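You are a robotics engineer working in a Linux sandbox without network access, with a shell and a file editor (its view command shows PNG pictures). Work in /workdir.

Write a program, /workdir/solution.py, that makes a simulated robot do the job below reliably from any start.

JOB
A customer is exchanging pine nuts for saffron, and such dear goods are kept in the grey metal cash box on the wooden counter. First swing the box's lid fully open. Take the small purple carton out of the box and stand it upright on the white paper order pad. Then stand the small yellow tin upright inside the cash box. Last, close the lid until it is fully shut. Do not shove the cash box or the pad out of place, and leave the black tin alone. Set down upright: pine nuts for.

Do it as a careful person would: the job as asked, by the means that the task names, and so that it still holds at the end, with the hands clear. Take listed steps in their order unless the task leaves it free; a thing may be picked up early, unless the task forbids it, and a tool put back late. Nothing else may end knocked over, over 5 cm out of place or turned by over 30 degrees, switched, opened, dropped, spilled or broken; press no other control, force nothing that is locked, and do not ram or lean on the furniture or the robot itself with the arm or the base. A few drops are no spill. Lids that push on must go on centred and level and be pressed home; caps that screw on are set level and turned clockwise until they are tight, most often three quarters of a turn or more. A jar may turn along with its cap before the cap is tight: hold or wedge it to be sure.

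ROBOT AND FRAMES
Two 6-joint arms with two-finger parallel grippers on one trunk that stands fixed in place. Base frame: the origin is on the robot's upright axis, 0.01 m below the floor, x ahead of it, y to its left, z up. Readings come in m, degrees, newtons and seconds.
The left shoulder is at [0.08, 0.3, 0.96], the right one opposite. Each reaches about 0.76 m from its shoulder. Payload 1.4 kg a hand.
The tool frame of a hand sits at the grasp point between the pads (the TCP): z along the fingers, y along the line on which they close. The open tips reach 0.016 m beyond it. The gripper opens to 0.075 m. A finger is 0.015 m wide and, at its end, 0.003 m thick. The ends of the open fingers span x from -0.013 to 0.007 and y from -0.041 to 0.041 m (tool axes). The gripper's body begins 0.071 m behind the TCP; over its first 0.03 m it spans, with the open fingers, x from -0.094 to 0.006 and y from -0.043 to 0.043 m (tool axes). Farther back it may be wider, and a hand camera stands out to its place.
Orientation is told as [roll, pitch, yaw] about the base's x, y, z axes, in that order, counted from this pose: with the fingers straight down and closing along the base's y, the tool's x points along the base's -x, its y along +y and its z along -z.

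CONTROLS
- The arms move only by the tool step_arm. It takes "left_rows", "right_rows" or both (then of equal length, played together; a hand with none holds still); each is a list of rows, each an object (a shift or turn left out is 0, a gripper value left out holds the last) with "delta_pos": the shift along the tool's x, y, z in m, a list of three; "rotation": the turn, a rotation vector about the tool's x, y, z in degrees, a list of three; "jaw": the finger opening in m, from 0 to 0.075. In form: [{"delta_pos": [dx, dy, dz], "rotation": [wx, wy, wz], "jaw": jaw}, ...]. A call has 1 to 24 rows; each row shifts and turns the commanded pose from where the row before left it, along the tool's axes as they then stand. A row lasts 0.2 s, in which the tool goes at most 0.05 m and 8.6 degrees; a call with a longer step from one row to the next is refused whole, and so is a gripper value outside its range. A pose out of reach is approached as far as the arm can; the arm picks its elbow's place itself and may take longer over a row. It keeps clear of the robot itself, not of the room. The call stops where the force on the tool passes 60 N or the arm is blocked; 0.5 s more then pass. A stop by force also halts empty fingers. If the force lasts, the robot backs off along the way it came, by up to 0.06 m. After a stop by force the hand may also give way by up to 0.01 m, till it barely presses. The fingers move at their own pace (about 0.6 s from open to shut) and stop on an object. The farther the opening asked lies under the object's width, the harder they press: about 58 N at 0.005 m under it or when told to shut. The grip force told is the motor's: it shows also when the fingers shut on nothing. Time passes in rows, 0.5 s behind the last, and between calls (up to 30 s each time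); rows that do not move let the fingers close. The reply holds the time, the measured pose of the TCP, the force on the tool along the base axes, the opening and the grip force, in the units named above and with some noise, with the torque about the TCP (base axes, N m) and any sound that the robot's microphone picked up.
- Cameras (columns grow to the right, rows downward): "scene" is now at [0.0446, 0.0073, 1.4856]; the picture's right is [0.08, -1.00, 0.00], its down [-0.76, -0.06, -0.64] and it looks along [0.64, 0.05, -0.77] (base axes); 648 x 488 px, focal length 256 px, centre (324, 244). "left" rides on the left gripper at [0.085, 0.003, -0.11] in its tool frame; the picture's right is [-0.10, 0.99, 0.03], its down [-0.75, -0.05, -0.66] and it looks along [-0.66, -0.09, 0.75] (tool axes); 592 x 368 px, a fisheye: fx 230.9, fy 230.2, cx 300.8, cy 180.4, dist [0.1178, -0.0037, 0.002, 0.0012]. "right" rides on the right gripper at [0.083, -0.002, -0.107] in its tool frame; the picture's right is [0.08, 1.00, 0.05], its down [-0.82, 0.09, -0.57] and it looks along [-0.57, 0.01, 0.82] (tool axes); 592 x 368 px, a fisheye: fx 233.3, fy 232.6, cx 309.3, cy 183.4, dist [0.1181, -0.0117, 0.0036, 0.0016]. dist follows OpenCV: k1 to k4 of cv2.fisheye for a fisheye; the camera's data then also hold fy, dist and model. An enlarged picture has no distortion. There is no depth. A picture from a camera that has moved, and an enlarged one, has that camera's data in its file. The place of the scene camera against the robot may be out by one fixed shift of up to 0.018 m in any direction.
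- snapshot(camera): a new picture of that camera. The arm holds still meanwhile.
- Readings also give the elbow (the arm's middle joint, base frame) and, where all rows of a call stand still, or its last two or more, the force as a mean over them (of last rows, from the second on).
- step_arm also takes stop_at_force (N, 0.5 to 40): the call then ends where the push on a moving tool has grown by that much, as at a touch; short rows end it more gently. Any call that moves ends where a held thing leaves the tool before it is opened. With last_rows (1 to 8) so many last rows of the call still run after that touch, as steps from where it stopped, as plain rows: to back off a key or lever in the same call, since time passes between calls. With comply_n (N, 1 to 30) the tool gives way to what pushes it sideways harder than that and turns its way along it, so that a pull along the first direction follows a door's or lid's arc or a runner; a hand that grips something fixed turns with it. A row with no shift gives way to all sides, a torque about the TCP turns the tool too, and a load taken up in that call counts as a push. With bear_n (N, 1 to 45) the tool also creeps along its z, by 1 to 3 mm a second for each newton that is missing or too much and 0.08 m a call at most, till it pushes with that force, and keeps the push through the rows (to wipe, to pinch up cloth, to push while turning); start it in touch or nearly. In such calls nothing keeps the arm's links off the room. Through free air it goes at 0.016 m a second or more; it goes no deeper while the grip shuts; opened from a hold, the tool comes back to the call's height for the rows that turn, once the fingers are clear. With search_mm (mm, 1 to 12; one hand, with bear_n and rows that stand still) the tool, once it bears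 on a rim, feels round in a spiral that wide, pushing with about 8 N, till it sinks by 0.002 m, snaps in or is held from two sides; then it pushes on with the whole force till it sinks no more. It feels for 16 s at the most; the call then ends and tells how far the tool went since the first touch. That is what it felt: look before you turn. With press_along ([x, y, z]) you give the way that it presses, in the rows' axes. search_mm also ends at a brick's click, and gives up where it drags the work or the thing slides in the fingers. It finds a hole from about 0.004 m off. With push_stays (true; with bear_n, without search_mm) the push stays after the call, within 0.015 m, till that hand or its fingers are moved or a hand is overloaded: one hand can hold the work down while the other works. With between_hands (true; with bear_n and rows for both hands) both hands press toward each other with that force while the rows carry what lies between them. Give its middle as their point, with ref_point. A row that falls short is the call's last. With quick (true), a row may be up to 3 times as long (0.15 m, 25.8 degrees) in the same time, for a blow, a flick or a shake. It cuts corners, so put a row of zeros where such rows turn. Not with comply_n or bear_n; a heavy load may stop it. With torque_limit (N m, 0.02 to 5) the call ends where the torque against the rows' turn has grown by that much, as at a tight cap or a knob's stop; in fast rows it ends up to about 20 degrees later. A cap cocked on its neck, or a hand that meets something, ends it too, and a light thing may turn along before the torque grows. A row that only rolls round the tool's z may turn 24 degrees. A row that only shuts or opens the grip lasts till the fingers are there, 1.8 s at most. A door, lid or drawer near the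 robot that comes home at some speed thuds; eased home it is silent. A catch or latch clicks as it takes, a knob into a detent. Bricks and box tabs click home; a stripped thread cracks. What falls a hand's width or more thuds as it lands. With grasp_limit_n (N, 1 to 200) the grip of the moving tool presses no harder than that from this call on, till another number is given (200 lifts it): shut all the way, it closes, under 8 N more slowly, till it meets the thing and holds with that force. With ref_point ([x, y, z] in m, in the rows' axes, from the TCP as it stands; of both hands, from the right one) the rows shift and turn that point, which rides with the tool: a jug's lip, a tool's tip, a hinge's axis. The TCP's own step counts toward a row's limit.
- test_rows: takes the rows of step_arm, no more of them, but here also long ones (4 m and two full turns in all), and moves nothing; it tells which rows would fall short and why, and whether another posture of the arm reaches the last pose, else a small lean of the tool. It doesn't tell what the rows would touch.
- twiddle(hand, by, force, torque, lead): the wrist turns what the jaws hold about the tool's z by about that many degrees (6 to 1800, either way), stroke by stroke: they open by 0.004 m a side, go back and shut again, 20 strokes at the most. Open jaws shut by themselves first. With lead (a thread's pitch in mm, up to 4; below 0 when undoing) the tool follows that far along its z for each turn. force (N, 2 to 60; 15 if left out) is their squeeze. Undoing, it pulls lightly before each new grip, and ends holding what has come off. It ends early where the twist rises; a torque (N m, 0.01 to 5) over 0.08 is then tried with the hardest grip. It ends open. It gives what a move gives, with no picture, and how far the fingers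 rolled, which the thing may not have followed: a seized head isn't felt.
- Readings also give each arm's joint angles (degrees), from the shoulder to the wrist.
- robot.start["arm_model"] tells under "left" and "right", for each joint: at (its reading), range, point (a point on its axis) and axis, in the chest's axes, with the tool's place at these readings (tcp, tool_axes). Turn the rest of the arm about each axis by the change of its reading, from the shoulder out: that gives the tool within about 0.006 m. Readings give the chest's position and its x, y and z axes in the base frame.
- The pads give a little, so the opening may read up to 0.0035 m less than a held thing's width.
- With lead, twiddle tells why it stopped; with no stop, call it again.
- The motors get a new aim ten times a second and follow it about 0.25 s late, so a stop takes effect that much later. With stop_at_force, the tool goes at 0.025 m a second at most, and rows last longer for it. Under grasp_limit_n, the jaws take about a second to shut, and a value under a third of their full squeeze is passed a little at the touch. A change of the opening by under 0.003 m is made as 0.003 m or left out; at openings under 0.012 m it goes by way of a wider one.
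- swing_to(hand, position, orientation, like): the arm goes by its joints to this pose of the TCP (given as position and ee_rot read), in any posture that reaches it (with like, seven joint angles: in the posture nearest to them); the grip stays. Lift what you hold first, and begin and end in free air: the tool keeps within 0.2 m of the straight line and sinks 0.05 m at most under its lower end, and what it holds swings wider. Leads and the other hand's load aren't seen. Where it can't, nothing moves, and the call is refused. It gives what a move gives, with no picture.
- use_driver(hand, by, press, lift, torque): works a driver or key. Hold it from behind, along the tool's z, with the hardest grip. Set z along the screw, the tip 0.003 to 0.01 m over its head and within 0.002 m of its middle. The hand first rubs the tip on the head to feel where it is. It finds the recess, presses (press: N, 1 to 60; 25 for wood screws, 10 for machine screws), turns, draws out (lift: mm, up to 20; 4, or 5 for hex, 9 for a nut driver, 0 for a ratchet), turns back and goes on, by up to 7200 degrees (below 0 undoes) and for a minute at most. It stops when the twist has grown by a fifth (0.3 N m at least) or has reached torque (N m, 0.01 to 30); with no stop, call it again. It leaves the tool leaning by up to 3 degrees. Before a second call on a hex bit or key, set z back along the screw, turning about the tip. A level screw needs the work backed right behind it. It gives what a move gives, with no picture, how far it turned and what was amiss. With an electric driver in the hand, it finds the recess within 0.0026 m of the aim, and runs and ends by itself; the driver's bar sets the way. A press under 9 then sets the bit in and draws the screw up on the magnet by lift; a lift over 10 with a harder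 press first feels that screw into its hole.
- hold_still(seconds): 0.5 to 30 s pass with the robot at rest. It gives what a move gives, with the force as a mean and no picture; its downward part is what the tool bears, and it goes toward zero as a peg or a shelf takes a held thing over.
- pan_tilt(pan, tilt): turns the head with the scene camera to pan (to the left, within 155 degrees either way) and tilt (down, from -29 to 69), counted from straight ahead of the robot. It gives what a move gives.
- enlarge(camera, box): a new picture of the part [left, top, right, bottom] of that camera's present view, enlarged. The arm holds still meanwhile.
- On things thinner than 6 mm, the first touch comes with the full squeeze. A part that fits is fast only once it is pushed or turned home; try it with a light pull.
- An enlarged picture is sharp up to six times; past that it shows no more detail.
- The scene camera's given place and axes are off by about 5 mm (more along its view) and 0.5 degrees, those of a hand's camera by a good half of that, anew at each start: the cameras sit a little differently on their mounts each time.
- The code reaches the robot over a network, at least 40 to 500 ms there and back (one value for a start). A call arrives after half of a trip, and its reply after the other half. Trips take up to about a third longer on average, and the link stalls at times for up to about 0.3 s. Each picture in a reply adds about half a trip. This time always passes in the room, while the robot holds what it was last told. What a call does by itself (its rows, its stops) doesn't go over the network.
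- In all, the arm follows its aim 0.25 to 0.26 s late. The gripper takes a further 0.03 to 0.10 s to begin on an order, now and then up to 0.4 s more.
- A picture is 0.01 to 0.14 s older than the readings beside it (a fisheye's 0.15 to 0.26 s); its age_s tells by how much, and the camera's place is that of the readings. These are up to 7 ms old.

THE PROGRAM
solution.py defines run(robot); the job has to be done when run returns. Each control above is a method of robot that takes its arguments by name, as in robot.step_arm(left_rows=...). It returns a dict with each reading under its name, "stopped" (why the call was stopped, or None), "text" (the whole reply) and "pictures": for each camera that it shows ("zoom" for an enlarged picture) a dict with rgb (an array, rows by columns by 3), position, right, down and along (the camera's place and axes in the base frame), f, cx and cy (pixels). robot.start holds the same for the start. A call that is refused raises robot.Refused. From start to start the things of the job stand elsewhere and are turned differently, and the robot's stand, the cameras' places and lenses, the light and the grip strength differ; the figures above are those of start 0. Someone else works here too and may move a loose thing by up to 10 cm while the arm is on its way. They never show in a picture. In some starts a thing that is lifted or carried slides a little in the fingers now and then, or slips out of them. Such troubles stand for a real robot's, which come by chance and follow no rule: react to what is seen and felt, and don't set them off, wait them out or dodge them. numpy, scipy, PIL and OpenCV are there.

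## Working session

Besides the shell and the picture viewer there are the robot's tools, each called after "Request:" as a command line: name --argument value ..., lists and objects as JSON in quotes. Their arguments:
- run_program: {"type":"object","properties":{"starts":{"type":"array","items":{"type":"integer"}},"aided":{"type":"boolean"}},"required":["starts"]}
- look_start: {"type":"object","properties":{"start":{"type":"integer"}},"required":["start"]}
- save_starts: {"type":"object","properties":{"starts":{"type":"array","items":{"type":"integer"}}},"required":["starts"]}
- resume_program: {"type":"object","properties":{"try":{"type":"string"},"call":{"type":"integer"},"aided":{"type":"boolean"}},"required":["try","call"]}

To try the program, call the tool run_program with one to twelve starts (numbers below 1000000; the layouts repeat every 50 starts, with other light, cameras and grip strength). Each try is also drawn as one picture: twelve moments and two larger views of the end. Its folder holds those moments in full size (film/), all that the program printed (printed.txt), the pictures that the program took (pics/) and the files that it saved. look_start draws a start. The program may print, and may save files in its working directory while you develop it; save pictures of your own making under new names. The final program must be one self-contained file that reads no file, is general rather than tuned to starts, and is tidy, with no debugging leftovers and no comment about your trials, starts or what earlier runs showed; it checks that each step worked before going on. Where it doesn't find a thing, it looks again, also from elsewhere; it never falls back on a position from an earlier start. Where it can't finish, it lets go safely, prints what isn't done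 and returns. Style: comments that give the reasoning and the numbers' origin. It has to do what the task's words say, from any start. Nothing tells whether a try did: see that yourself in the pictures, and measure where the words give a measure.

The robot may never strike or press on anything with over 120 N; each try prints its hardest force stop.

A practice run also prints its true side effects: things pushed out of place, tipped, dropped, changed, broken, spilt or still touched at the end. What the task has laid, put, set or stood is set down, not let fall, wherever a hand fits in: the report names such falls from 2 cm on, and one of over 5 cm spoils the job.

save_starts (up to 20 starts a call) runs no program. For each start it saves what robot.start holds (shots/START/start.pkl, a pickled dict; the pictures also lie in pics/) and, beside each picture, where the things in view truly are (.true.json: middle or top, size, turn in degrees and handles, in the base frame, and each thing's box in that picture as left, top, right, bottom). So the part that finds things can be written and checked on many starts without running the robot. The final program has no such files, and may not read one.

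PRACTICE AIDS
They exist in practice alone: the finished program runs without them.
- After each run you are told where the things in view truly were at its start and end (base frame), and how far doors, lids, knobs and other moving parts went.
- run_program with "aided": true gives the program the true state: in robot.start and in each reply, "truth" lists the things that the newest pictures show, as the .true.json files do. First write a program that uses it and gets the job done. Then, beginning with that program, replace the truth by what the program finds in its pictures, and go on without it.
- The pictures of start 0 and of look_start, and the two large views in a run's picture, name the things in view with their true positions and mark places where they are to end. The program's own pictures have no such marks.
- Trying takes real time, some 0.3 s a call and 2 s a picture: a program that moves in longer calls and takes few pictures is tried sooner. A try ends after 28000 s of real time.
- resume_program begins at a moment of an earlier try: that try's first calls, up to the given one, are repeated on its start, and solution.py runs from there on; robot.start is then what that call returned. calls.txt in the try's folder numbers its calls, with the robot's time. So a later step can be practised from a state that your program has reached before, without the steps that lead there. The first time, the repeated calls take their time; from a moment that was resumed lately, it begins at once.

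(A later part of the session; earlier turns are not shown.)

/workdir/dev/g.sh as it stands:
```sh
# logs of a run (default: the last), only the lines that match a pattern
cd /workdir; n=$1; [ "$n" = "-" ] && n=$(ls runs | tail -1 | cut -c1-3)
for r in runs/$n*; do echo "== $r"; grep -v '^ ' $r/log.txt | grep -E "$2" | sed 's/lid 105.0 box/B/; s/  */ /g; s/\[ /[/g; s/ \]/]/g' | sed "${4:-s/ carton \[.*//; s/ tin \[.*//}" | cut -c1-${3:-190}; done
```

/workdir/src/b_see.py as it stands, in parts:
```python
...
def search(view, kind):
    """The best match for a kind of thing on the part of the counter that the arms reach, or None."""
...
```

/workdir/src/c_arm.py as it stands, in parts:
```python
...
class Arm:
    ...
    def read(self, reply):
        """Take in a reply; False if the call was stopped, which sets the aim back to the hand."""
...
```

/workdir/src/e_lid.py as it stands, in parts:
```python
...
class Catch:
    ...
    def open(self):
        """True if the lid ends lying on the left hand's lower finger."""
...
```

Request:
run_program --starts '[134,135,136,137,138,139,140,141]' --aided true

```text
start 134: the program ran to its end; ended at 472 s after 355 calls; force stops 0; side effects: none; picture: runs/097_start134/film.png
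truly, at the start (base frame, m): cash box lid middle [0.534, -0.002, 0.98], turned to -0.0 degrees (shut 0.0, open 105.0); saffron carton middle [0.516, -0.004, 0.934], turned 98.0 degrees; order pad middle [0.634, -0.204, 0.904], turned -11.0 degrees; pine nut tin middle [0.489, -0.273, 0.931], turned -114.0 degrees; pepper tin middle [0.416, -0.392, 0.931], turned 123.0 degrees; cash box middle [0.536, -0.001, 0.928], turned -82.0 degrees; cash register void key middle [0.687, -0.376, 1.068], slid to -0.0 (shut 0.0, open 0.004); cash register drawer release key middle [0.691, -0.428, 1.068], slid to -0.0 (shut 0.0, open 0.004)
truly, at the end (base frame, m): cash box lid middle [0.545, 0.001, 0.98], turned to -0.0 degrees (shut 0.0, open 105.0); saffron carton middle [0.633, -0.205, 0.938], turned 1.0 degrees; order pad middle [0.634, -0.204, 0.904], turned -11.0 degrees; pine nut tin middle [0.554, 0.015, 0.935], turned -84.0 degrees; cash box top [0.548, 0.001, 0.904], turned -83.0 degrees; pepper tin middle [0.416, -0.392, 0.931], turned 123.0 degrees; cash register void key middle [0.687, -0.376, 1.068], slid to -0.0 (shut 0.0, open 0.004); cash register drawer release key middle [0.691, -0.428, 1.068], slid to -0.0 (shut 0.0, open 0.004); cash register total key middle [0.7, -0.531, 1.068], slid to -0.0 (shut 0.0, open 0.004)
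truly, parts that move: cash box lid turns from 0 (shut) to 105 (open) degrees: -0 at the start, -0 to 105 on the way, -0 at the end; cash register void key slides from 0 (shut) to 4 (open) mm: -0 at the start, -0 to -0 on the way, -0 at the end; cash register drawer release key slides from 0 (shut) to 4 (open) mm: -0 at the start, -0 to -0 on the way, -0 at the end; cash register total key slides from 0 (shut) to 4 (open) mm: -0 at the start, -0 to -0 on the way, -0 at the end; cash register bag key slides from 0 (shut) to 4 (open) mm: -0 at the start, -0 to -0 on the way, -0 at the end; cash register juice key slides from 0 (shut) to 4 (open) mm: -0 at the start, -0 to -0 on the way, -0 at the end; cash register granita key slides from 0 (shut) to 4 (open) mm: -0 at the start, -0 to -0 on the way, -0 at the end; cash register wine key slides from 0 (shut) to 4 (open) mm: -0 at the start, -0 to -0 on the way, -0 at the end
Done.

start 135: the program ran to its end; ended at 375 s after 281 calls; force stops 0; side effects: none; picture: runs/097_start135/film.png
truly, at the start (base frame, m): cash box lid middle [0.513, 0.048, 0.967], turned to -0.0 degrees (shut 0.0, open 105.0); saffron carton middle [0.495, 0.049, 0.927], turned 89.0 degrees; order pad middle [0.527, -0.241, 0.896], turned 106.0 degrees; pine nut tin middle [0.352, -0.164, 0.923], turned 141.0 degrees; pepper tin middle [0.361, -0.332, 0.923], turned 61.0 degrees; cash register drawer release key middle [0.571, -0.458, 1.061], slid to -0.0 (shut 0.0, open 0.004); cash register void key middle [0.575, -0.407, 1.061], slid to -0.0 (shut 0.0, open 0.004); cash register total key middle [0.564, -0.562, 1.061], slid to -0.0 (shut 0.0, open 0.004); cash box middle [0.515, 0.048, 0.918], turned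 -91.0 degrees; cash register drawer middle [0.573, -0.557, 0.927], slid to 0.0 (shut 0.0, open 0.24); cash register juice key middle [0.621, -0.462, 1.061], slid to -0.0 (shut 0.0, open 0.004); cash register chestnuts key middle [0.617, -0.514, 1.061], slid to -0.0 (shut 0.0, open 0.004); cash register bag key middle [0.625, -0.41, 1.061], slid to -0.0 (shut 0.0, open 0.004); cash register parsley key middle [0.614, -0.566, 1.061], slid to -0.0 (shut 0.0, open 0.004); cash register wine key middle [0.671, -0.466, 1.061], slid to -0.0 (shut 0.0, open 0.004); cash register oil key middle [0.667, -0.518, 1.061], slid to -0.0 (shut 0.0, open 0.004)
truly, at the end (base frame, m): cash box lid middle [0.526, 0.048, 0.967], turned to -0.0 degrees (shut 0.0, open 105.0); saffron carton middle [0.526, -0.225, 0.931], turned -1.0 degrees; order pad middle [0.527, -0.241, 0.896], turned 106.0 degrees; pine nut tin middle [0.522, 0.034, 0.927], turned -174.0 degrees; cash box top [0.528, 0.048, 0.896], turned -93.0 degrees; pepper tin middle [0.361, -0.332, 0.923], turned 61.0 degrees; cash register drawer release key middle [0.571, -0.458, 1.061], slid to -0.0 (shut 0.0, open 0.004); cash register void key middle [0.575, -0.407, 1.061], slid to -0.0 (shut 0.0, open 0.004); cash register total key middle [0.564, -0.562, 1.061], slid to -0.0 (shut 0.0, open 0.004); cash register juice key middle [0.621, -0.462, 1.061], slid to -0.0 (shut 0.0, open 0.004); cash register bag key middle [0.625, -0.41, 1.061], slid to -0.0 (shut 0.0, open 0.004); cash register chestnuts key middle [0.617, -0.514, 1.061], slid to -0.0 (shut 0.0, open 0.004); cash register parsley key middle [0.614, -0.566, 1.061], slid to -0.0 (shut 0.0, open 0.004); cash register drawer middle [0.573, -0.557, 0.927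], slid to 0.0 (shut 0.0, open 0.24); cash register wine key middle [0.671, -0.466, 1.061], slid to -0.0 (shut 0.0, open 0.004); cash register granita key middle [0.675, -0.414, 1.061], slid to -0.0 (shut 0.0, open 0.004)
truly, parts that move: cash box lid turns from 0 (shut) to 105 (open) degrees: -0 at the start, -0 to 105 on the way, -0 at the end; cash register drawer release key slides from 0 (shut) to 4 (open) mm: -0 at the start, -0 to -0 on the way, -0 at the end; cash register void key slides from 0 (shut) to 4 (open) mm: -0 at the start, -0 to -0 on the way, -0 at the end; cash register total key slides from 0 (shut) to 4 (open) mm: -0 at the start, -0 to -0 on the way, -0 at the end; cash register drawer slides from 0 (shut) to 240 (open) mm: 0 at the start, 0 to 0 on the way, 0 at the end; cash register juice key slides from 0 (shut) to 4 (open) mm: -0 at the start, -0 to -0 on the way, -0 at the end; cash register chestnuts key slides from 0 (shut) to 4 (open) mm: -0 at the start, -0 to -0 on the way, -0 at the end; cash register bag key slides from 0 (shut) to 4 (open) mm: -0 at the start, -0 to -0 on the way, -0 at the end
Done.

start 136: the program ran to its end; ended at 379 s after 268 calls; force stops 0; side effects: none; picture: runs/097_start136/film.png
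truly, at the start (base frame, m): cash box lid middle [0.563, 0.105, 0.977], turned to -0.0 degrees (shut 0.0, open 105.0); saffron carton middle [0.546, 0.106, 0.936], turned 88.0 degrees; order pad middle [0.596, -0.187, 0.908], turned -38.0 degrees; pine nut tin middle [0.406, -0.086, 0.933], turned 110.0 degrees; pepper tin middle [0.425, -0.28, 0.933], turned 42.0 degrees; cash box middle [0.566, 0.105, 0.929], turned -92.0 degrees; cash register void key middle [0.667, -0.366, 1.072], slid to -0.0 (shut 0.0, open 0.004); cash register drawer release key middle [0.67, -0.418, 1.072], slid to -0.0 (shut 0.0, open 0.004)
truly, at the end (base frame, m): cash box lid middle [0.574, 0.105, 0.977], turned to -0.0 degrees (shut 0.0, open 105.0); saffron carton middle [0.602, -0.183, 0.94], turned 91.0 degrees; order pad middle [0.596, -0.187, 0.908], turned -38.0 degrees; pine nut tin middle [0.587, 0.111, 0.937], turned 141.0 degrees; cash box top [0.577, 0.105, 0.907], turned -92.0 degrees; pepper tin middle [0.425, -0.28, 0.933], turned 42.0 degrees; cash register drawer release key middle [0.67, -0.418, 1.072], slid to -0.0 (shut 0.0, open 0.004); cash register void key middle [0.667, -0.366, 1.072], slid to -0.0 (shut 0.0, open 0.004); cash register total key middle [0.674, -0.522, 1.072], slid to -0.0 (shut 0.0, open 0.004); cash register juice key middle [0.72, -0.416, 1.072], slid to -0.0 (shut 0.0, open 0.004); cash register bag key middle [0.717, -0.364, 1.072], slid to -0.0 (shut 0.0, open 0.004); cash register chestnuts key middle [0.722, -0.468, 1.072], slid to -0.0 (shut 0.0, open 0.004); cash register drawer middle [0.682, -0.516, 0.938], slid to 0.0 (shut 0.0, open 0.24)
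truly, parts that move: cash box lid turns from 0 (shut) to 105 (open) degrees: -0 at the start, -0 to 105 on the way, -0 at the end; cash register void key slides from 0 (shut) to 4 (open) mm: -0 at the start, -0 to -0 on the way, -0 at the end; cash register drawer release key slides from 0 (shut) to 4 (open) mm: -0 at the start, -0 to -0 on the way, -0 at the end; cash register total key slides from 0 (shut) to 4 (open) mm: -0 at the start, -0 to -0 on the way, -0 at the end; cash register juice key slides from 0 (shut) to 4 (open) mm: -0 at the start, -0 to -0 on the way, -0 at the end; cash register bag key slides from 0 (shut) to 4 (open) mm: -0 at the start, -0 to -0 on the way, -0 at the end; cash register chestnuts key slides from 0 (shut) to 4 (open) mm: -0 at the start, -0 to -0 on the way, -0 at the end; cash register drawer slides from 0 (shut) to 240 (open) mm: 0 at the start, 0 to 0 on the way, 0 at the end
Done.

start 137: the program ran to its end; ended at 409 s after 292 calls; force stops 0; side effects: none; picture: runs/097_start137/film.png
truly, at the start (base frame, m): cash box lid middle [0.492, 0.058, 0.976], turned to -0.0 degrees (shut 0.0, open 105.0); saffron carton middle [0.475, 0.056, 0.937], turned 99.0 degrees; order pad middle [0.502, -0.255, 0.907], turned 163.0 degrees; pine nut tin middle [0.482, -0.158, 0.932], turned -129.0 degrees; pepper tin middle [0.365, -0.341, 0.932], turned 38.0 degrees; cash box middle [0.494, 0.058, 0.928], turned -81.0 degrees; cash register drawer release key middle [0.605, -0.48, 1.071], slid to -0.0 (shut 0.0, open 0.004); cash register void key middle [0.603, -0.428, 1.071], slid to -0.0 (shut 0.0, open 0.004); cash register total key middle [0.608, -0.584, 1.071], slid to -0.0 (shut 0.0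, open 0.004); cash register drawer middle [0.616, -0.577, 0.937], slid to 0.0 (shut 0.0, open 0.24); cash register juice key middle [0.655, -0.478, 1.071], slid to -0.0 (shut 0.0, open 0.004); cash register bag key middle [0.653, -0.426, 1.071], slid to -0.0 (shut 0.0, open 0.004); cash register chestnuts key middle [0.656, -0.53, 1.071], slid to -0.0 (shut 0.0, open 0.004); cash register parsley key middle [0.658, -0.582, 1.071], slid to -0.0 (shut 0.0, open 0.004)
truly, at the end (base frame, m): cash box lid middle [0.498, 0.058, 0.976], turned to -0.0 degrees (shut 0.0, open 105.0); saffron carton middle [0.507, -0.266, 0.942], turned 42.0 degrees; order pad middle [0.502, -0.255, 0.907], turned 163.0 degrees; pine nut tin middle [0.503, 0.067, 0.936], turned -117.0 degrees; cash box top [0.5, 0.059, 0.907], turned -86.0 degrees; pepper tin middle [0.365, -0.341, 0.932], turned 38.0 degrees; cash register void key middle [0.603, -0.428, 1.071], slid to -0.0 (shut 0.0, open 0.004); cash register drawer release key middle [0.605, -0.48, 1.071], slid to -0.0 (shut 0.0, open 0.004); cash register total key middle [0.608, -0.584, 1.071], slid to -0.0 (shut 0.0, open 0.004); cash register bag key middle [0.653, -0.426, 1.071], slid to -0.0 (shut 0.0, open 0.004); cash register juice key middle [0.655, -0.478, 1.071], slid to -0.0 (shut 0.0, open 0.004); cash register chestnuts key middle [0.656, -0.53, 1.071], slid to -0.0 (shut 0.0, open 0.004); cash register parsley key middle [0.658, -0.582, 1.071], slid to -0.0 (shut 0.0, open 0.004); cash register drawer middle [0.616, -0.577, 0.937], slid to 0.0 (shut 0.0, open 0.24); cash register granita key middle [0.703, -0.425, 1.071], slid to -0.0 (shut 0.0, open 0.004); cash register wine key middle [0.705, -0.477, 1.071],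 slid to -0.0 (shut 0.0, open 0.004)
truly, parts that move: cash box lid turns from 0 (shut) to 105 (open) degrees: -0 at the start, -0 to 105 on the way, -0 at the end; cash register drawer release key slides from 0 (shut) to 4 (open) mm: -0 at the start, -0 to -0 on the way, -0 at the end; cash register void key slides from 0 (shut) to 4 (open) mm: -0 at the start, -0 to -0 on the way, -0 at the end; cash register total key slides from 0 (shut) to 4 (open) mm: -0 at the start, -0 to -0 on the way, -0 at the end; cash register drawer slides from 0 (shut) to 240 (open) mm: 0 at the start, 0 to 0 on the way, 0 at the end; cash register juice key slides from 0 (shut) to 4 (open) mm: -0 at the start, -0 to -0 on the way, -0 at the end; cash register bag key slides from 0 (shut) to 4 (open) mm: -0 at the start, -0 to -0 on the way, -0 at the end; cash register chestnuts key slides from 0 (shut) to 4 (open) mm: -0 at the start, -0 to -0 on the way, -0 at the end
Done.

start 138: the program ran to its end; ended at 438 s after 331 calls; force stops 0; side effects: none; picture: runs/097_start138/film.png
truly, at the start (base frame, m): cash box lid middle [0.521, -0.001, 0.977], turned to -0.0 degrees (shut 0.0, open 105.0); saffron carton middle [0.503, -0.005, 0.931], turned 105.0 degrees; order pad middle [0.541, -0.261, 0.902], turned -10.0 degrees; pine nut tin middle [0.387, -0.135, 0.927], turned 49.0 degrees; pepper tin middle [0.374, -0.371, 0.927], turned 126.0 degrees; cash register drawer release key middle [0.59, -0.469, 1.066], slid to -0.0 (shut 0.0, open 0.004); cash register void key middle [0.592, -0.418, 1.066], slid to -0.0 (shut 0.0, open 0.004); cash register total key middle [0.586, -0.573, 1.066], slid to -0.0 (shut 0.0, open 0.004); cash register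 drawer middle [0.594, -0.568, 0.932], slid to 0.0 (shut 0.0, open 0.24); cash box middle [0.523, 0.0, 0.925], turned -75.0 degrees; cash register juice key middle [0.64, -0.472, 1.066], slid to -0.0 (shut 0.0, open 0.004); cash register chestnuts key middle [0.638, -0.523, 1.066], slid to -0.0 (shut 0.0, open 0.004); cash register bag key middle [0.642, -0.42, 1.066], slid to -0.0 (shut 0.0, open 0.004); cash register parsley key middle [0.636, -0.575, 1.066], slid to -0.0 (shut 0.0, open 0.004)
truly, at the end (base frame, m): cash box lid middle [0.531, 0.002, 0.977], turned to -0.0 degrees (shut 0.0, open 105.0); saffron carton middle [0.548, -0.255, 0.935], turned 91.0 degrees; order pad middle [0.545, -0.26, 0.902], turned -10.0 degrees; pine nut tin middle [0.535, 0.011, 0.932], turned 47.0 degrees; cash box top [0.534, 0.002, 0.902], turned -76.0 degrees; pepper tin middle [0.374, -0.371, 0.927], turned 126.0 degrees; cash register void key middle [0.592, -0.418, 1.066], slid to -0.0 (shut 0.0, open 0.004); cash register drawer release key middle [0.59, -0.469, 1.066], slid to -0.0 (shut 0.0, open 0.004); cash register total key middle [0.586, -0.573, 1.066], slid to -0.0 (shut 0.0, open 0.004); cash register bag key middle [0.642, -0.42, 1.066], slid to -0.0 (shut 0.0, open 0.004); cash register juice key middle [0.64, -0.472, 1.066], slid to -0.0 (shut 0.0, open 0.004); cash register chestnuts key middle [0.638, -0.523, 1.066], slid to -0.0 (shut 0.0, open 0.004); cash register parsley key middle [0.636, -0.575, 1.066], slid to -0.0 (shut 0.0, open 0.004); cash register drawer middle [0.594, -0.568, 0.932], slid to 0.0 (shut 0.0, open 0.24); cash register granita key middle [0.692, -0.422, 1.066], slid to -0.0 (shut 0.0, open 0.004); cash register wine key middle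 [0.69, -0.474, 1.066], slid to -0.0 (shut 0.0, open 0.004)
truly, parts that move: cash box lid turns from 0 (shut) to 105 (open) degrees: -0 at the start, -0 to 105 on the way, -0 at the end; cash register drawer release key slides from 0 (shut) to 4 (open) mm: -0 at the start, -0 to -0 on the way, -0 at the end; cash register void key slides from 0 (shut) to 4 (open) mm: -0 at the start, -0 to -0 on the way, -0 at the end; cash register total key slides from 0 (shut) to 4 (open) mm: -0 at the start, -0 to -0 on the way, -0 at the end; cash register drawer slides from 0 (shut) to 240 (open) mm: 0 at the start, 0 to 0 on the way, 0 at the end; cash register juice key slides from 0 (shut) to 4 (open) mm: -0 at the start, -0 to -0 on the way, -0 at the end; cash register chestnuts key slides from 0 (shut) to 4 (open) mm: -0 at the start, -0 to -0 on the way, -0 at the end; cash register bag key slides from 0 (shut) to 4 (open) mm: -0 at the start, -0 to -0 on the way, -0 at the end
Done.

start 139: the program ran to its end; ended at 546 s after 329 calls; force stops 0; side effects: zafferano tipped; zafferano on the floor; zafferano was dropped, not set down; picture: runs/097_start139/film.png
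truly, at the start (base frame, m): cash box lid middle [0.531, 0.014, 0.973], turned to -0.0 degrees (shut 0.0, open 105.0); saffron carton middle [0.514, 0.012, 0.934], turned 97.0 degrees; order pad middle [0.619, -0.273, 0.904], turned 1.0 degrees; pine nut tin middle [0.41, -0.168, 0.929], turned -73.0 degrees; pepper tin middle [0.395, -0.368, 0.929], turned 114.0 degrees; cash box middle [0.534, 0.014, 0.925], turned -83.0 degrees; cash register drawer release key middle [0.642, -0.441, 1.068], slid to -0.0 (shut 0.0, open 0.004); cash register void key middle [0.643, -0.389, 1.068], slid to -0.0 (shut 0.0, open 0.004); cash register total key middle [0.639, -0.545, 1.068], slid to -0.0 (shut 0.0, open 0.004); cash register drawer middle [0.648, -0.539, 0.934], slid to 0.0 (shut 0.0, open 0.24)
truly, at the end (base frame, m): cash box lid middle [0.669, 0.03, 1.029], turned to 105.0 degrees (shut 0.0, open 105.0); order pad middle [0.619, -0.273, 0.904], turned 1.0 degrees; pine nut tin middle [0.41, -0.168, 0.929], turned -73.0 degrees; cash box top [0.545, 0.015, 0.904], turned -83.0 degrees; pepper tin middle [0.395, -0.368, 0.929], turned 114.0 degrees; cash register drawer release key middle [0.642, -0.441, 1.068], slid to -0.0 (shut 0.0, open 0.004); cash register void key middle [0.643, -0.389, 1.068], slid to -0.0 (shut 0.0, open 0.004); cash register total key middle [0.639, -0.545, 1.068], slid to -0.0 (shut 0.0, open 0.004); cash register juice key middle [0.692, -0.442, 1.068], slid to -0.0 (shut 0.0, open 0.004); cash register bag key middle [0.693, -0.39, 1.068], slid to -0.0 (shut 0.0, open 0.004); cash register chestnuts key middle [0.691, -0.494, 1.068], slid to -0.0 (shut 0.0, open 0.004); cash register drawer middle [0.648, -0.539, 0.934], slid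 to 0.0 (shut 0.0, open 0.24); cash register parsley key middle [0.689, -0.546, 1.068], slid to -0.0 (shut 0.0, open 0.004)
truly, parts that move: cash box lid turns from 0 (shut) to 105 (open) degrees: -0 at the start, -0 to 105 on the way, 105 at the end; cash register drawer release key slides from 0 (shut) to 4 (open) mm: -0 at the start, -0 to -0 on the way, -0 at the end; cash register void key slides from 0 (shut) to 4 (open) mm: -0 at the start, -0 to -0 on the way, -0 at the end; cash register total key slides from 0 (shut) to 4 (open) mm: -0 at the start, -0 to -0 on the way, -0 at the end; cash register drawer slides from 0 (shut) to 240 (open) mm: 0 at the start, 0 to 0 on the way, 0 at the end; cash register juice key slides from 0 (shut) to 4 (open) mm: -0 at the start, -0 to -0 on the way, -0 at the end; cash register bag key slides from 0 (shut) to 4 (open) mm: -0 at the start, -0 to -0 on the way, -0 at the end; cash register chestnuts key slides from 0 (shut) to 4 (open) mm: -0 at the start, -0 to -0 on the way, -0 at the end
Not done: stand the carton on the pad, stand the tin in the box, shut the lid (the purple carton is nowhere to be seen).

start 140: the program ran to its end; ended at 476 s after 287 calls; force stops 0; side effects: none; picture: runs/097_start140/film.png
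truly, at the start (base frame, m): cash box lid middle [0.531, 0.062, 0.979], turned to -0.0 degrees (shut 0.0, open 105.0); order pad middle [0.603, -0.158, 0.903], turned -164.0 degrees; pine nut tin middle [0.446, -0.163, 0.93], turned -20.0 degrees; pepper tin middle [0.41, -0.317, 0.93], turned 58.0 degrees; cash box middle [0.533, 0.061, 0.927], turned -103.0 degrees
truly, at the end (base frame, m): cash box lid middle [0.545, 0.059, 0.979], turned to -0.0 degrees (shut 0.0, open 105.0); saffron carton middle [0.601, -0.16, 0.937], turned 32.0 degrees; order pad middle [0.603, -0.158, 0.903], turned -164.0 degrees; pine nut tin middle [0.557, 0.057, 0.934], turned 10.0 degrees; cash box top [0.547, 0.058, 0.903], turned -103.0 degrees; pepper tin middle [0.41, -0.317, 0.93], turned 58.0 degrees; cash register drawer release key middle [0.683, -0.365, 1.068], slid to -0.0 (shut 0.0, open 0.004); cash register total key middle [0.686, -0.469, 1.068], slid to -0.0 (shut 0.0, open 0.004); cash register void key middle [0.681, -0.313, 1.068], slid to -0.0 (shut 0.0, open 0.004)
truly, parts that move: cash box lid turns from 0 (shut) to 105 (open) degrees: -0 at the start, -0 to 105 on the way, -0 at the end; cash register total key slides from 0 (shut) to 4 (open) mm: -0 at the start, -0 to -0 on the way, -0 at the end; cash register drawer release key slides from 0 (shut) to 4 (open) mm: -0 at the start, -0 to -0 on the way, -0 at the end; cash register void key slides from 0 (shut) to 4 (open) mm: -0 at the start, -0 to -0 on the way, -0 at the end; cash register bag key slides from 0 (shut) to 4 (open) mm: -0 at the start, -0 to -0 on the way, -0 at the end; cash register juice key slides from 0 (shut) to 4 (open) mm: -0 at the start, -0 to -0 on the way, -0 at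 the end; cash register chestnuts key slides from 0 (shut) to 4 (open) mm: -0 at the start, -0 to -0 on the way, -0 at the end; cash register parsley key slides from 0 (shut) to 4 (open) mm: -0 at the start, -0 to -0 on the way, -0 at the end
Done.

start 141: the program ran to its end; ended at 481 s after 311 calls; force stops 0; side effects: none; picture: runs/097_start141/film.png
truly, at the start (base frame, m): cash box lid middle [0.499, -0.002, 0.981], turned to -0.0 degrees (shut 0.0, open 105.0); saffron carton middle [0.483, 0.002, 0.943], turned 76.0 degrees; order pad middle [0.614, -0.2, 0.914], turned 1.0 degrees; pine nut tin middle [0.448, -0.195, 0.938], turned -76.0 degrees; pepper tin middle [0.403, -0.407, 0.938], turned 63.0 degrees; cash box middle [0.501, -0.002, 0.934], turned -104.0 degrees; cash register void key middle [0.651, -0.389, 1.078], slid to -0.0 (shut 0.0, open 0.004)
truly, at the end (base frame, m): cash box lid middle [0.519, -0.017, 0.981], turned to -0.0 degrees (shut 0.0, open 105.0); saffron carton middle [0.606, -0.225, 0.948], turned 135.0 degrees; order pad middle [0.616, -0.2, 0.914], turned 1.0 degrees; pine nut tin middle [0.521, 0.007, 0.942], turned -35.0 degrees; cash box top [0.521, -0.017, 0.913], turned -107.0 degrees; pepper tin middle [0.403, -0.407, 0.938], turned 63.0 degrees; cash register void key middle [0.651, -0.389, 1.078], slid to -0.0 (shut 0.0, open 0.004); cash register drawer release key middle [0.656, -0.44, 1.078], slid to -0.0 (shut 0.0, open 0.004); cash register total key middle [0.665, -0.544, 1.078], slid to -0.0 (shut 0.0, open 0.004); cash register bag key middle [0.701, -0.384, 1.078], slid to -0.0 (shut 0.0, open 0.004); cash register juice key middle [0.705, -0.436, 1.078], slid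 to -0.0 (shut 0.0, open 0.004); cash register chestnuts key middle [0.71, -0.488, 1.078], slid to -0.0 (shut 0.0, open 0.004)
truly, parts that move: cash box lid turns from 0 (shut) to 105 (open) degrees: -0 at the start, -0 to 105 on the way, -0 at the end; cash register void key slides from 0 (shut) to 4 (open) mm: -0 at the start, -0 to -0 on the way, -0 at the end; cash register drawer release key slides from 0 (shut) to 4 (open) mm: -0 at the start, -0 to -0 on the way, -0 at the end; cash register bag key slides from 0 (shut) to 4 (open) mm: -0 at the start, -0 to -0 on the way, -0 at the end; cash register total key slides from 0 (shut) to 4 (open) mm: -0 at the start, -0 to -0 on the way, -0 at the end; cash register juice key slides from 0 (shut) to 4 (open) mm: -0 at the start, -0 to -0 on the way, -0 at the end; cash register chestnuts key slides from 0 (shut) to 4 (open) mm: -0 at the start, -0 to -0 on the way, -0 at the end; cash register parsley key slides from 0 (shut) to 4 (open) mm: -0 at the start, -0 to -0 on the way, -0 at the end
Done.
```

```bash
cd /workdir; python dev/sum.py 097; sh dev/g.sh 097_start139 'plan|gripped|holding|standing|released|risen|!!|down|offset|see purple' 200 's/xxx//';  sh dev/g.sh 097_start141 'plan|gripped|holding|standing|released|risen|!!|down|offset|see purple|pull [0-9]+ [TF]|relaxed|propped|half' 200 's/xxx//'
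```

```text
097_start134 box 11 pad 0 black 0 | carton off 1 margin 20 t0 | lids 1 lips 1 nails 1 pull ['12'] plans 3 pinch 1 press 0 slip 0 thud 0 bow 0 range 0 | Done.
097_start135 box 11 pad 0 black 0 | carton off 16 margin 4 t0 | lids 1 lips 1 nails 1 pull ['12'] plans 2 pinch 1 press 0 slip 0 thud 0 bow 0 range 0 | Done.
097_start136 box 7 pad 0 black 0 | carton off 7 margin 3 t0 | lids 1 lips 1 nails 1 pull ['12'] plans 2 pinch 1 press 0 slip 0 thud 0 bow 0 range 0 | Done.
097_start137 box 8 pad 0 black 0 | carton off 12 margin -2 t0 | lids 1 lips 1 nails 1 pull ['28'] plans 2 pinch 1 press 0 slip 0 thud 0 bow 0 range 0 | Done.
097_start138 box 11 pad 4 black 0 | carton off 6 margin 5 t0 | lids 1 lips 1 nails 1 pull ['12'] plans 4 pinch 1 press 0 slip 0 thud 0 bow 0 range 0 | Done.
097_start139 box 11 pad 0 black 0 | carton off 431 margin -316 t11 | lids 1 lips 1 nails 1 pull ['12'] plans 4 pinch 0 press 0 slip 0 thud 1 bow 0 range 0 | the lid (the purple carton is nowhere to be seen).
097_start140 box 13 pad 0 black 0 | carton off 3 margin 18 t0 | lids 1 lips 1 nails 1 pull ['16'] plans 2 pinch 1 press 0 slip 0 thud 0 bow 0 range 0 | Done.
097_start141 box 16 pad 2 black 0 | carton off 27 margin -15 t0 | lids 1 lips 1 nails 1 pull ['12'] plans 4 pinch 1 press 0 slip 0 thud 0 bow 0 range 0 | Done.
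== runs/097_start139
#149 see purple carton [0.518 0.013 0.9] 8.461 0.993 score 0.9917 || B 11,1 y0 t0
#150 plan direct 33 32.78 ('right', 0.0655) [52.2 1.3 93.8 8.5 50.] [61.6 -27.4 94.5 -45. 50.] || B 11,1 y0 t0
#153 offset [4.2 14.9 23.6] || B 11,1 y0 t0
#235 down [-0.092 0.512 1.136] || B 11,1 y0 t0
#237 see down [0.516 0.028 0.916] 8.461 0.993 score 0 || B 11,1 y0 t0
#238 gripped 0.0728 0.0655 || B 11,1 y0 t0 carton [0.511, 0.007, 0.934] t0 y78
#239 holding 0.0728 || B 11,1 y0 t0 carton [0.509, 0.007, 1.031] t1 y78
#240 holding 0.0728 || B 11,1 y0 t0 carton [0.57, -0.244, 1.038] t1 y25
#241 holding 0.0728 || B 11,1 y0 t0 carton [0.594, -0.244, 0.985] t2 y25
#256 standing [1.1 -0.4 -5.6] || B 11,1 y0 t0
#256 holding 0.0727 || B 11,1 y0 t0
#258 released || B 11,1 y0 t0 carton [0.599, -0.252, 0.939] t1 y24
#259 risen || B 11,1 y0 t0 carton [0.578, -0.254, 1.02] t3 y24
#263 see purple carton [0.351 -0.559 0.9] -48.07 0.9468 (-90, 0, 0) score 0.6833 || B 11,1 y0 t0 carton [0.261, -0.41, 1.111] t21 y39
#264 plan direct inf 81.25 ('right', 0.0568) [36. -55.6 94. -48.1 25.] [50.5 -18.2 94. 45. 25.] || B 11,1 y0 t0
#267 offset [9.5 -23.7 13.7] || B 11,1 y0 t0
#271 see purple carton [0.352 -0.562 0.9] -49.45 0.9491 (-90, 0, 0) score 0.6833 || B 11,1 y0 t0 carton [0.262, -0.413, 1.111] t20 y39
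#272 plan direct inf 81.4 ('right', 0.0569) [36.1 -56. 94.1 -49.5 25.] [50.5 -18.2 94.1 45. 25.] || B 11,1 y0 t0
#275 offset [-7. 7.7 33.3] || B 11,1 y0 t0
#293 down [-0.033 -0.073 0.081] || B 11,1 y0 t0
#295 see down [0.357 -0.577 0.931] -49.45 0.9491 (-90, 0, 0) score 0 || B 11,1 y0 t0 carton [0.353, -0.55, 0.967] t25 y20
#296 gripped 0.0727 0.0569 || B 11,1 y0 t0
#302 see purple carton [0.33 -0.59 0.9] 131.9 0.9469 (-90, 0, 0) score 0.5667 || B 11,1 y0 t0 carton [0.263, -0.413, 1.114] t19 y39
#303 plan direct inf 107.6 ('right', 0.0568) [31.6 -58.6 94.8 -48.1 60.] [49.4 -19.5 94.8 -15. 40.] || B 11,1 y0 t0
#306 offset [14.8 -54. 56.6] || B 11,1 y0 t0
#307 !! None ['heard: thud'] || B 11,1 y0 t0 carton [0.688, -0.736, 0.033] t90 y156
== runs/097_start141
#123 pull 12 True [-7.7 6.3 -0.3] [-0.1 1.7 14.] 0.0073 || lid 5.0 box 7,-2 y-1 t0
#125 relaxed [8. -4.4 10.2] [5.5 -5.2 30.7] 0.0075 || lid 10.8 box 9,-9 y-2 t0 carton [0.492, -0.005, 0.943] t0 y74
#127 propped [18.9 -7.4 11.2] [5.5 -5.2 30.7] 0.0075 || lid 10.9 box 10,-10 y-3 t0 carton [0.493, -0.007, 0.943] t0 y73
#136 half [0.7 -0.5 -23.3] [0.3 1.3 0. 3.1 -0.9 0.5] || lid 32.1 box 11,-11 y-4 t0 carton [0.494, -0.007, 0.943] t0 y72
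#158 see purple carton [0.511 -0.002 0.9] -17.91 0.9874 score 0.9 || B 11,-11 y-4 t0
#159 plan direct 40 39.7 ('right', 0.0652) [51.5 -0.4 93.7 -17.9 50.] [61.7 -20. 94.5 45. 50.] || B 11,-11 y-4 t0
#162 offset [10.7 -38.9 1.] || B 11,-11 y-4 t0
#166 see purple carton [0.511 -0.002 0.9] -17.89 0.9871 score 0.8833 || B 11,-11 y-4 t0
#167 plan direct 40 39.61 ('right', 0.0651) [51.5 -0.4 93.7 -17.9 50.] [61.7 -20. 94.5 45. 50.] || B 11,-11 y-4 t0
#170 offset [-11.9 -23.2 11.] || B 11,-11 y-4 t0
#191 down [0.163 0.445 0.365] || B 11,-11 y-4 t0
#193 see down [0.504 -0.025 0.906] -17.89 0.9871 score 0 || B 11,-11 y-4 t0
#194 gripped 0.0651 0.0651 || B 11,-11 y-4 t0 carton [0.492, -0.013, 0.945] t3 y71
#195 holding 0.0651 || B 11,-11 y-4 t0 carton [0.492, -0.013, 1.04] t3 y71
#196 holding 0.0651 || B 11,-11 y-4 t0 carton [0.604, -0.232, 1.051] t5 y133
#197 holding 0.0651 || B 11,-11 y-4 t0 carton [0.6, -0.232, 1.0] t4 y133
#217 standing [6.8 1.4 -15.1] || B 11,-11 y-4 t0
#217 holding 0.0645 || B 11,-11 y-4 t0
#219 released || B 11,-11 y-4 t0 carton [0.607, -0.226, 0.948] t0 y135
#220 risen || B 11,-11 y-4 t0 carton [0.606, -0.225, 0.948] t0 y135
#224 see purple carton [0.63 -0.228 0.9] 45.77 1.002 score 0.8667 || B 11,-11 y-4 t0
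#228 see purple carton [0.63 -0.228 0.9] 45.88 1.003 score 0.8667 || B 11,-11 y-4 t0
#228 plan direct 13 13.32 ('right', 0.0468) [46.3 -19.1 93.9 15. 40.] [52.9 -0.6 94.2 0. 40.] || B 11,-11 y-4 t0
#231 offset [-21.5 -11.3 -1.9] || B 11,-11 y-4 t0
#239 see purple carton [0.63 -0.228 0.9] 45.8 1.003 score 0.8667 || B 11,-11 y-4 t0
#239 plan direct 9 8.618 ('right', 0.0466) [47.1 -29. 93.8 0. 32.] [52.9 -0.4 94.2 30. 32.] || B 11,-11 y-4 t0
#242 offset [-26.4 -3.1 2.2] || B 11,-11 y-4 t0
#260 down [-0.51 -0.219 -1.794] || B 11,-11 y-4 t0
#262 see down [0.445 -0.292 0.904] -1.742e-05 1.013 score 0 || B 11,-11 y-4 t0
#263 gripped 0.0433 0.0466 || B 11,-11 y-4 t0 tin [0.456, -0.291, 0.939] t0 y-65
#264 holding 0.0433 || B 11,-11 y-4 t0 tin [0.455, -0.291, 1.028] t1 y-65
#265 holding 0.0433 || B 11,-11 y-4 t0 tin [0.513, -0.003, 1.032] t1 y-37
#266 holding 0.0433 || B 11,-11 y-4 t0 tin [0.519, 0.003, 0.979] t2 y-36
#280 standing [4.3 3.2 -0.] || B 11,-11 y-4 t0
#280 holding 0.0433 || B 11,-11 y-4 t0
#282 released || B 11,-11 y-4 t0 tin [0.514, 0.011, 0.942] t0 y-35
#283 risen || B 11,-11 y-4 t0
#307 !! None ['heard: click'] || lid -0.0 box 20,-15 y-3 t0
```

```bash
cd /workdir; sh dev/g.sh 097_start139 'sight|held up|lowered' 200 's/xxx//' | head -16; python - <<'E'
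import glob,re
rows=[]
for r in sorted(glob.glob('runs/08[6-9]*')+glob.glob('runs/09*')):
    try: L=open(r+'/log.txt').read()
    except: continue
    for part in L.split(' plan ')[1:]:
        m=re.search(r"\('(\w+)', ([\d.]+)\) \[([^\]]*)\]",part.split('\n')[0]); g=re.search(r'gripped ([\d.]+)',part)
        if not m: continue
        w=float(m[2]); pre=part.split('gripped')[0]
        if w>0.06 and (g or 'held up' in pre): print(r[5:],m[1][0],w,m[3].split()[3:],'held',pre.count('held up'),g and g[1])
        elif g: rows.append((round(w,2),pre.count('held up')))
import collections; print(collections.Counter(rows))
E
```

```text
== runs/097_start139
#94 held up [5.5 5.1 5. 7.1 10.6 14.3 18.2] || lid 0.1 box 7,2 y0 t1 carton [0.521, 0.014, 0.937] t1 y97
#153 sight [5.1 15.1 23.6] -0.3873 0.7334 0.5333 || B 11,1 y0 t0
#156 sight [-1.2 0.9 -4.2] -0.1944 0.7952 0.6417 || B 11,1 y0 t0
#167 held up [8.7 7.9 6. 6.5 3.8 3.3 6.2 7.2 10.3 13.6 17.2] || B 11,1 y0 t0 carton [0.524, 0.012, 0.934] t0 y94
#170 sight [2. 2.9 -0.7] 0.01983 0.758 0.5333 || B 11,1 y0 t0
#184 held up [7.8 8.4 6.9 9.2 4.4 3.9 2.8 5.6 6.9 10.2 13.3 17.1] || B 11,1 y0 t0 carton [0.519, 0.011, 0.934] t0 y88
#187 sight [-4.3 -2.5 -0.7] -0.2721 0.7157 0.4333 || B 11,1 y0 t0
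#199 held up [-6.6 -5.9 -4.9 -5.5 -6.6 -4.5 -1.9 1.3 4.4 7.5] || B 11,1 y0 t0 carton [0.516, 0.009, 0.934] t0 y82
#202 sight [5.3 4.4 0.] 0.3649 0.642 0.5167 || B 11,1 y0 t0
#217 held up [3.6 6.7 7.8 4.9 2.9 3.5 1.7 0.7 1.9 4.9 7.4 11.1 14.7] || B 11,1 y0 t0 carton [0.513, 0.008, 0.934] t0 y80
#220 sight [-8.4 -5.2 -2.3] -0.02919 0.5967 0.3833 || B 11,1 y0 t0
#235 lowered [-7.7 -6.6 -7. -3.8 -5.4 -4.7 -5.1 -5.1 -3.7 -4.2 -1.1 -1.2] || B 11,1 y0 t0
#248 lowered [-6.9 -8.2 -7.8 -5.8 -8.1 -8.2 -7.5] || B 11,1 y0 t0 carton [0.599, -0.251, 0.958] t2 y24
#256 held up [-7. -8.3 -6.7 -9.2 -6.9 -3.2 0.5 4.4] || B 11,1 y0 t0 carton [0.6, -0.251, 0.939] t1 y24
#267 sight [11.9 -39.1 -2.] 0.04912 0.433 0.3583 || B 11,1 y0 t0
086_start56 r 0.06556163965740781 ['20.2', '45.'] held 0 0.0668
086_start61 l 0.06316187971605552 ['-10.3', '45.'] held 0 0.0651
086_start61 l 0.06290710981309704 ['-31.2', '32.'] held 0 0.0658
086_start61 l 0.0633051307514106 ['1.', '32.'] held 0 0.0658
086_start62 r 0.06518001106578211 ['-8.7', '50.'] held 0 0.067
086_start77 r 0.06488638375190024 ['0.3', '32.'] held 0 0.0643
086_start80 l 0.062499454020994064 ['-23.2', '39.'] held 0 0.0631
086_start80 l 0.06251151721190866 ['-29.1', '32.'] held 0 0.0631
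086_start80 l 0.06252776566946755 ['-29.1', '32.'] held 0 0.0631
086_start80 l 0.062541698543014 ['-29.5', '32.'] held 0 0.0631
086_start80 l 0.0625164829533686 ['-29.6', '32.'] held 0 0.0631
086_start80 l 0.06253097711651516 ['-29.', '32.'] held 0 0.0631
086_start80 l 0.06251892652907683 ['-29.', '32.'] held 0 0.0631
086_start80 l 0.0625102040307264 ['-29.4', '32.'] held 0 0.0631
086_start80 l 0.06264999670536128 ['-30.2', '39.'] held 0 0.0631
086_start94 l 0.06543270889469505 ['-10.', '50.'] held 0 0.0675
086_start94 l 0.06510544186276544 ['-13.2', '55.'] held 0 0.0676
089_start52 l 0.0635 ['-15.9', '45.'] held 1 0.0653
089_start64 r 0.0612 ['2.5', '45.'] held 0 0.0633
089_start80 l 0.0627 ['-27.4', '40.'] held 0 0.0631
092_start101 r 0.0609 ['5.7', '45.'] held 0 0.062
092_start103 r 0.0618 ['0.4', '55.'] held 2 0.065
092_start105 r 0.0655 ['12.', '45.'] held 0 0.0694
092_start108 r 0.0625 ['8.3', '45.'] held 0 0.0627
092_start110 l 0.0656 ['-12.5', '45.'] held 0 0.0684
092_start97 l 0.0623 ['-27.7', '55.'] held 0 0.0646
094_start104 l 0.0657 ['-4.1', '60.'] held 0 0.0672
094_start107 r 0.0633 ['0.9', '45.'] held 2 0.0643
094_start117 l 0.0638 ['-2.6', '45.'] held 0 0.0652
094_start118 r 0.0671 ['-1.8', '60.'] held 0 0.0664
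094_start119 r 0.0665 ['15.5', '60.'] held 0 0.0676
094_start119 r 0.0666 ['14.2', '60.'] held 0 0.0676
095_start120 r 0.0643 ['-0.4', '55.'] held 0 0.0655
095_start121 l 0.0652 ['-1.5', '50.'] held 0 0.0672
095_start122 r 0.0659 ['7.6', '55.'] held 0 0.0675
095_start125 r 0.0625 ['4.', '55.'] held 0 0.0622
095_start128 r 0.0623 ['3.9', '50.'] held 0 0.0626
096_start116 r 0.0624 ['-9.5', '50.'] held 0 0.0632
096_start122 r 0.0659 ['9.7', '55.'] held 0 0.0675
096_start124 r 0.066 ['-6.4', '60.'] held 0 0.0675
096_start126 l 0.0639 ['-5.9', '45.'] held 0 0.0649
096_start129 l 0.0602 ['3.', '55.'] held 0 0.0626
096_start133 r 0.0625 ['19.6', '50.'] held 0 0.0627
097_start134 r 0.0673 ['7.9', '45.'] held 5 None
097_start136 r 0.0627 ['-3.6', '50.'] held 0 0.0627
097_start137 r 0.067 ['7.7', '45.'] held 0 0.0688
097_start138 r 0.0625 ['13.5', '40.'] held 0 0.064
097_start139 r 0.0655 ['8.5', '50.'] held 4 0.0728
097_start141 r 0.0651 ['-17.9', '50.'] held 0 0.0651
Counter({(0.05, 0): 54, (0.03, 0): 17, (0.04, 0): 8, (0.05, 3): 1, (0.06, 0): 1})
```

```bash
cd /workdir; cat dev/w2.py; sh dev/g.sh 097_start134 'plan|sight|held up|lowered|gripped' 170 's/xxx//' | head -24; python dev/w2.py 3 097_start139:156,170,187,202,220,237
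```

```text
from see import *
import see
ims=[];names=[]
for a in sys.argv[2:]:
    r,n=a.split(':'); o=pickle.load(open(f'runs/{r}/out.pkl','rb'))
    for k in n.split(','):
        e=[e for e in o if e['n']<=int(k)][-1]; v=View(e['picture']); t=e['thing'] and getattr(see,e['thing'][0])(*e['thing'][1:])
        im=draw(v,[t]); ims.append(im[::-1,::-1].copy() if v.eye[2]<1.4 else im); names.append(f"{r[-3:]} #{e['n']} {e['tag']}"); print(names[-1],v.grey,v.wood_tint)
cols=int(sys.argv[1]); w=min(592,1700//cols); mont(ims,'pics/m.png',cols,(w,int(w*0.68)),names)
== runs/097_start134
#95 held up [5.2 5.1 5.9 5.1 7.4 11.3 14.9 18.8] || lid -0.0 box 7,2 y0 t0 carton [0.522, -0.002, 0.934] t0 y98
#151 plan direct 27 27.3 ('right', 0.0673) [53.2 -0. 93.9 7.9 45.] [63.6 -20.8 94.7 -0. 45.] || B 11,1 y-1 t0
#154 sight [-3.5 9.1 8.4] -0.9109 0.7742 0.5333 || B 11,1 y-1 t0
#157 sight [5.1 -1.7 -2.] -1.164 0.7986 0.7083 || B 11,1 y-1 t0
#167 held up [3.9 6.4 0.5 1.3 3.9 7.1 11.2 14.9] || B 11,1 y-1 t0 carton [0.527, -0.003, 0.934] t0 y96
#170 sight [-2.8 -1.5 0.8] -1.197 0.8623 0.675 || B 11,1 y-1 t0
#179 held up [4.5 0.6 1.1 -1.4 0.8 4.7 8.4 11.6] || B 11,1 y-1 t0 carton [0.525, -0.005, 0.934] t0 y92
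#182 sight [-0.676 -0.274 0.615] -0.4958 0.7898 0.5917 || B 11,1 y-1 t0
#194 held up [1.7 5.1 2.6 2.1 3.9 2.5 4.8 8.5 12.5 16.5] || B 11,1 y-1 t0 carton [0.524, -0.006, 0.934] t0 y89
#197 sight [-0.046 0.451 -0.585] -0.3769 0.7634 0.5333 || B 11,1 y-1 t0
#209 held up [3.5 4.2 2.8 3.7 0.3 2. 5.4 9. 13.] || B 11,1 y-1 t0 carton [0.522, -0.008, 0.935] t1 y85
#212 sight [-0.1 -3. -0.6] 0.03993 0.7308 0.4667 || B 11,1 y-1 t0
#224 held up [-0.9 -3.4 -2.5 -4.6 -4.7 -6. -3.1 -0.6 3. 6.2] || B 11,1 y-1 t0
#230 plan direct 35 34.84 ('right', 0.0352) [52.1 -0.4 93.8 79.8 50.] [64.6 -20.6 94.6 -0. 50.] || B 11,1 y-1 t0
#233 sight [-7.7 -5.3 4.5] -2.577 0.9389 0.9417 || B 11,1 y-1 t0
#236 sight [-1.043 -0.399 -1.628] -2.212 0.8606 0.8 || B 11,1 y-1 t0
#249 lowered [0.6 2.2 -2.1 -3.6 -4.3 -3.6 -4.8 -6.8 -4.2 -4.9 -5.8] || B 11,1 y-1 t0
#252 gripped 0.035 0.0352 || B 11,1 y-1 t0 carton [0.514, -0.011, 0.934] t0 y81
#263 lowered [1.3 -3.7 -3.8 -5.] || B 11,1 y-1 t0 carton [0.627, -0.204, 0.958] t3 y2
#272 held up [-2.5 -0.9 -1.6 -1.4 1. 4.8 8. 11.8] || B 11,1 y-1 t0 carton [0.633, -0.203, 0.939] t4 y1
#283 plan direct 14 13.76 ('right', 0.0508) [49.4 -27.8 94.4 -0. 45.] [54.7 0.7 94.8 30. 45.] || B 11,1 y-1 t0
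#286 sight [20.4 10.5 -11.7] -4.903e-05 0.824 0.8833 || B 11,1 y-1 t0
#289 sight [-1.7 -1.2 -2.1] 0.0002287 0.9187 0.8417 || B 11,1 y-1 t0
139 #156 hand [-0.03  0.03] [0.25 0.39]
139 #170 hand [-0.03  0.03] [0.25 0.39]
139 #187 hand [-0.03  0.03] [0.25 0.39]
139 #202 hand [-0.03  0.03] [0.25 0.39]
139 #220 hand [-0.03  0.03] [0.25 0.38]
139 #237 down [-0.02  0.03] [0.25 0.42]
```

View /workdir/pics/m.png

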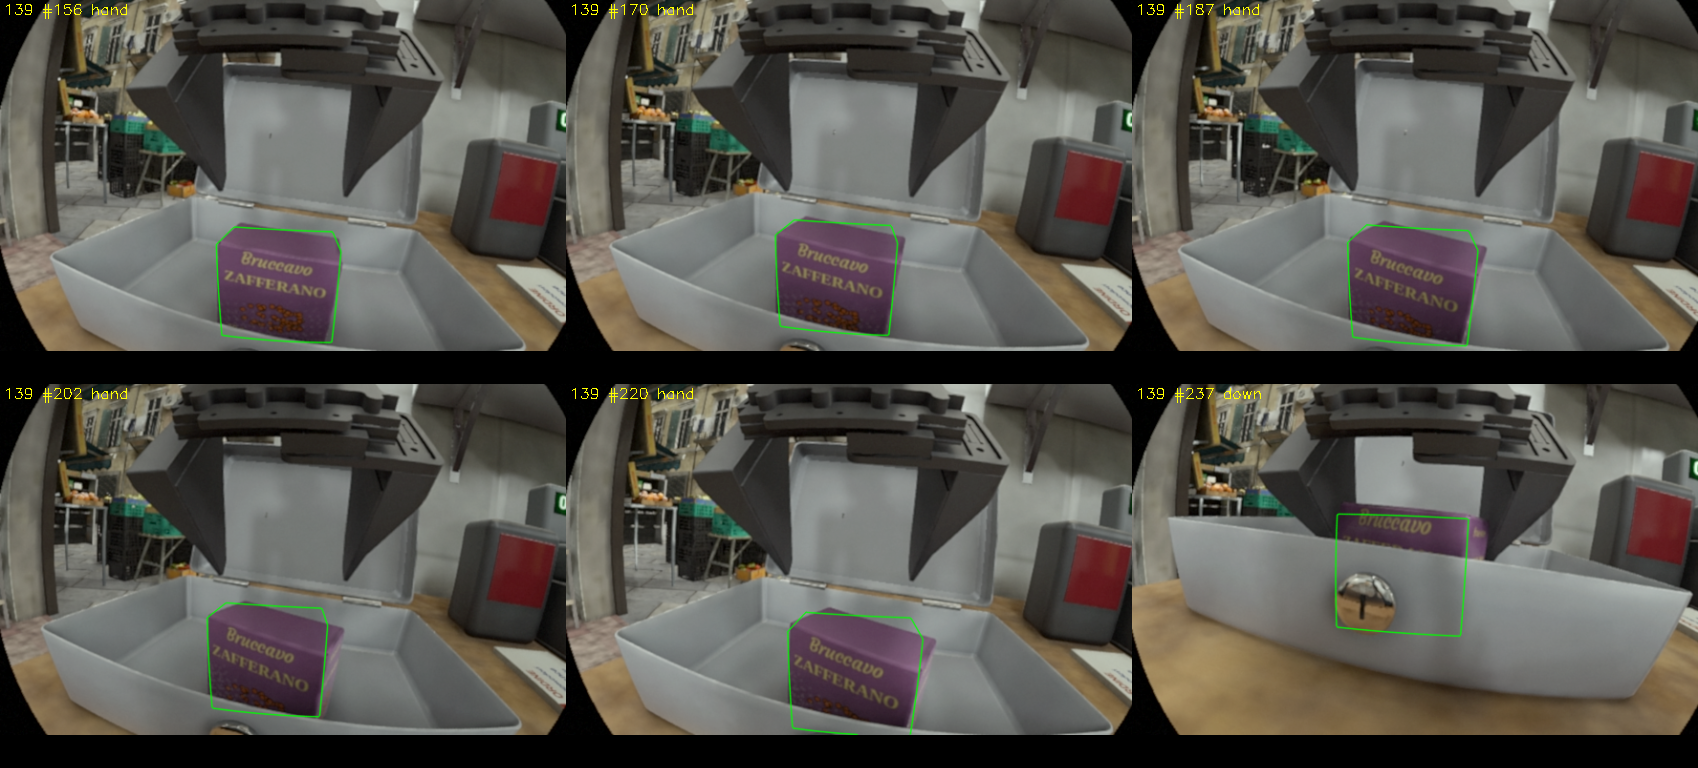

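Request:
save_starts --starts '[103,104,107,116,117,118,119,120,121,122,124,126,129,133,134,136,137,138,139,141]'

```text
shots/103: start.pkl, pics/000_scene.true.json, pics/000_right.true.json, pics/000_left.true.json
shots/104: start.pkl, pics/000_scene.true.json, pics/000_right.true.json, pics/000_left.true.json
shots/107: start.pkl, pics/000_scene.true.json, pics/000_right.true.json, pics/000_left.true.json
shots/116: start.pkl, pics/000_scene.true.json, pics/000_right.true.json, pics/000_left.true.json
shots/117: start.pkl, pics/000_scene.true.json, pics/000_right.true.json, pics/000_left.true.json
shots/118: start.pkl, pics/000_scene.true.json, pics/000_right.true.json, pics/000_left.true.json
shots/119: start.pkl, pics/000_scene.true.json, pics/000_right.true.json, pics/000_left.true.json
shots/120: start.pkl, pics/000_scene.true.json, pics/000_right.true.json, pics/000_left.true.json
shots/121: start.pkl, pics/000_scene.true.json, pics/000_right.true.json, pics/000_left.true.json
shots/122: start.pkl, pics/000_scene.true.json, pics/000_right.true.json, pics/000_left.true.json
shots/124: start.pkl, pics/000_scene.true.json, pics/000_right.true.json, pics/000_left.true.json
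shots/126: start.pkl, pics/000_scene.true.json, pics/000_right.true.json, pics/000_left.true.json
shots/129: start.pkl, pics/000_scene.true.json, pics/000_right.true.json, pics/000_left.true.json
shots/133: start.pkl, pics/000_scene.true.json, pics/000_right.true.json, pics/000_left.true.json
shots/134: start.pkl, pics/000_scene.true.json, pics/000_right.true.json, pics/000_left.true.json
shots/136: start.pkl, pics/000_scene.true.json, pics/000_right.true.json, pics/000_left.true.json
shots/137: start.pkl, pics/000_scene.true.json, pics/000_right.true.json, pics/000_left.true.json
shots/138: start.pkl, pics/000_scene.true.json, pics/000_right.true.json, pics/000_left.true.json
shots/139: start.pkl, pics/000_scene.true.json, pics/000_right.true.json, pics/000_left.true.json
shots/141: start.pkl, pics/000_scene.true.json, pics/000_right.true.json, pics/000_left.true.json
```

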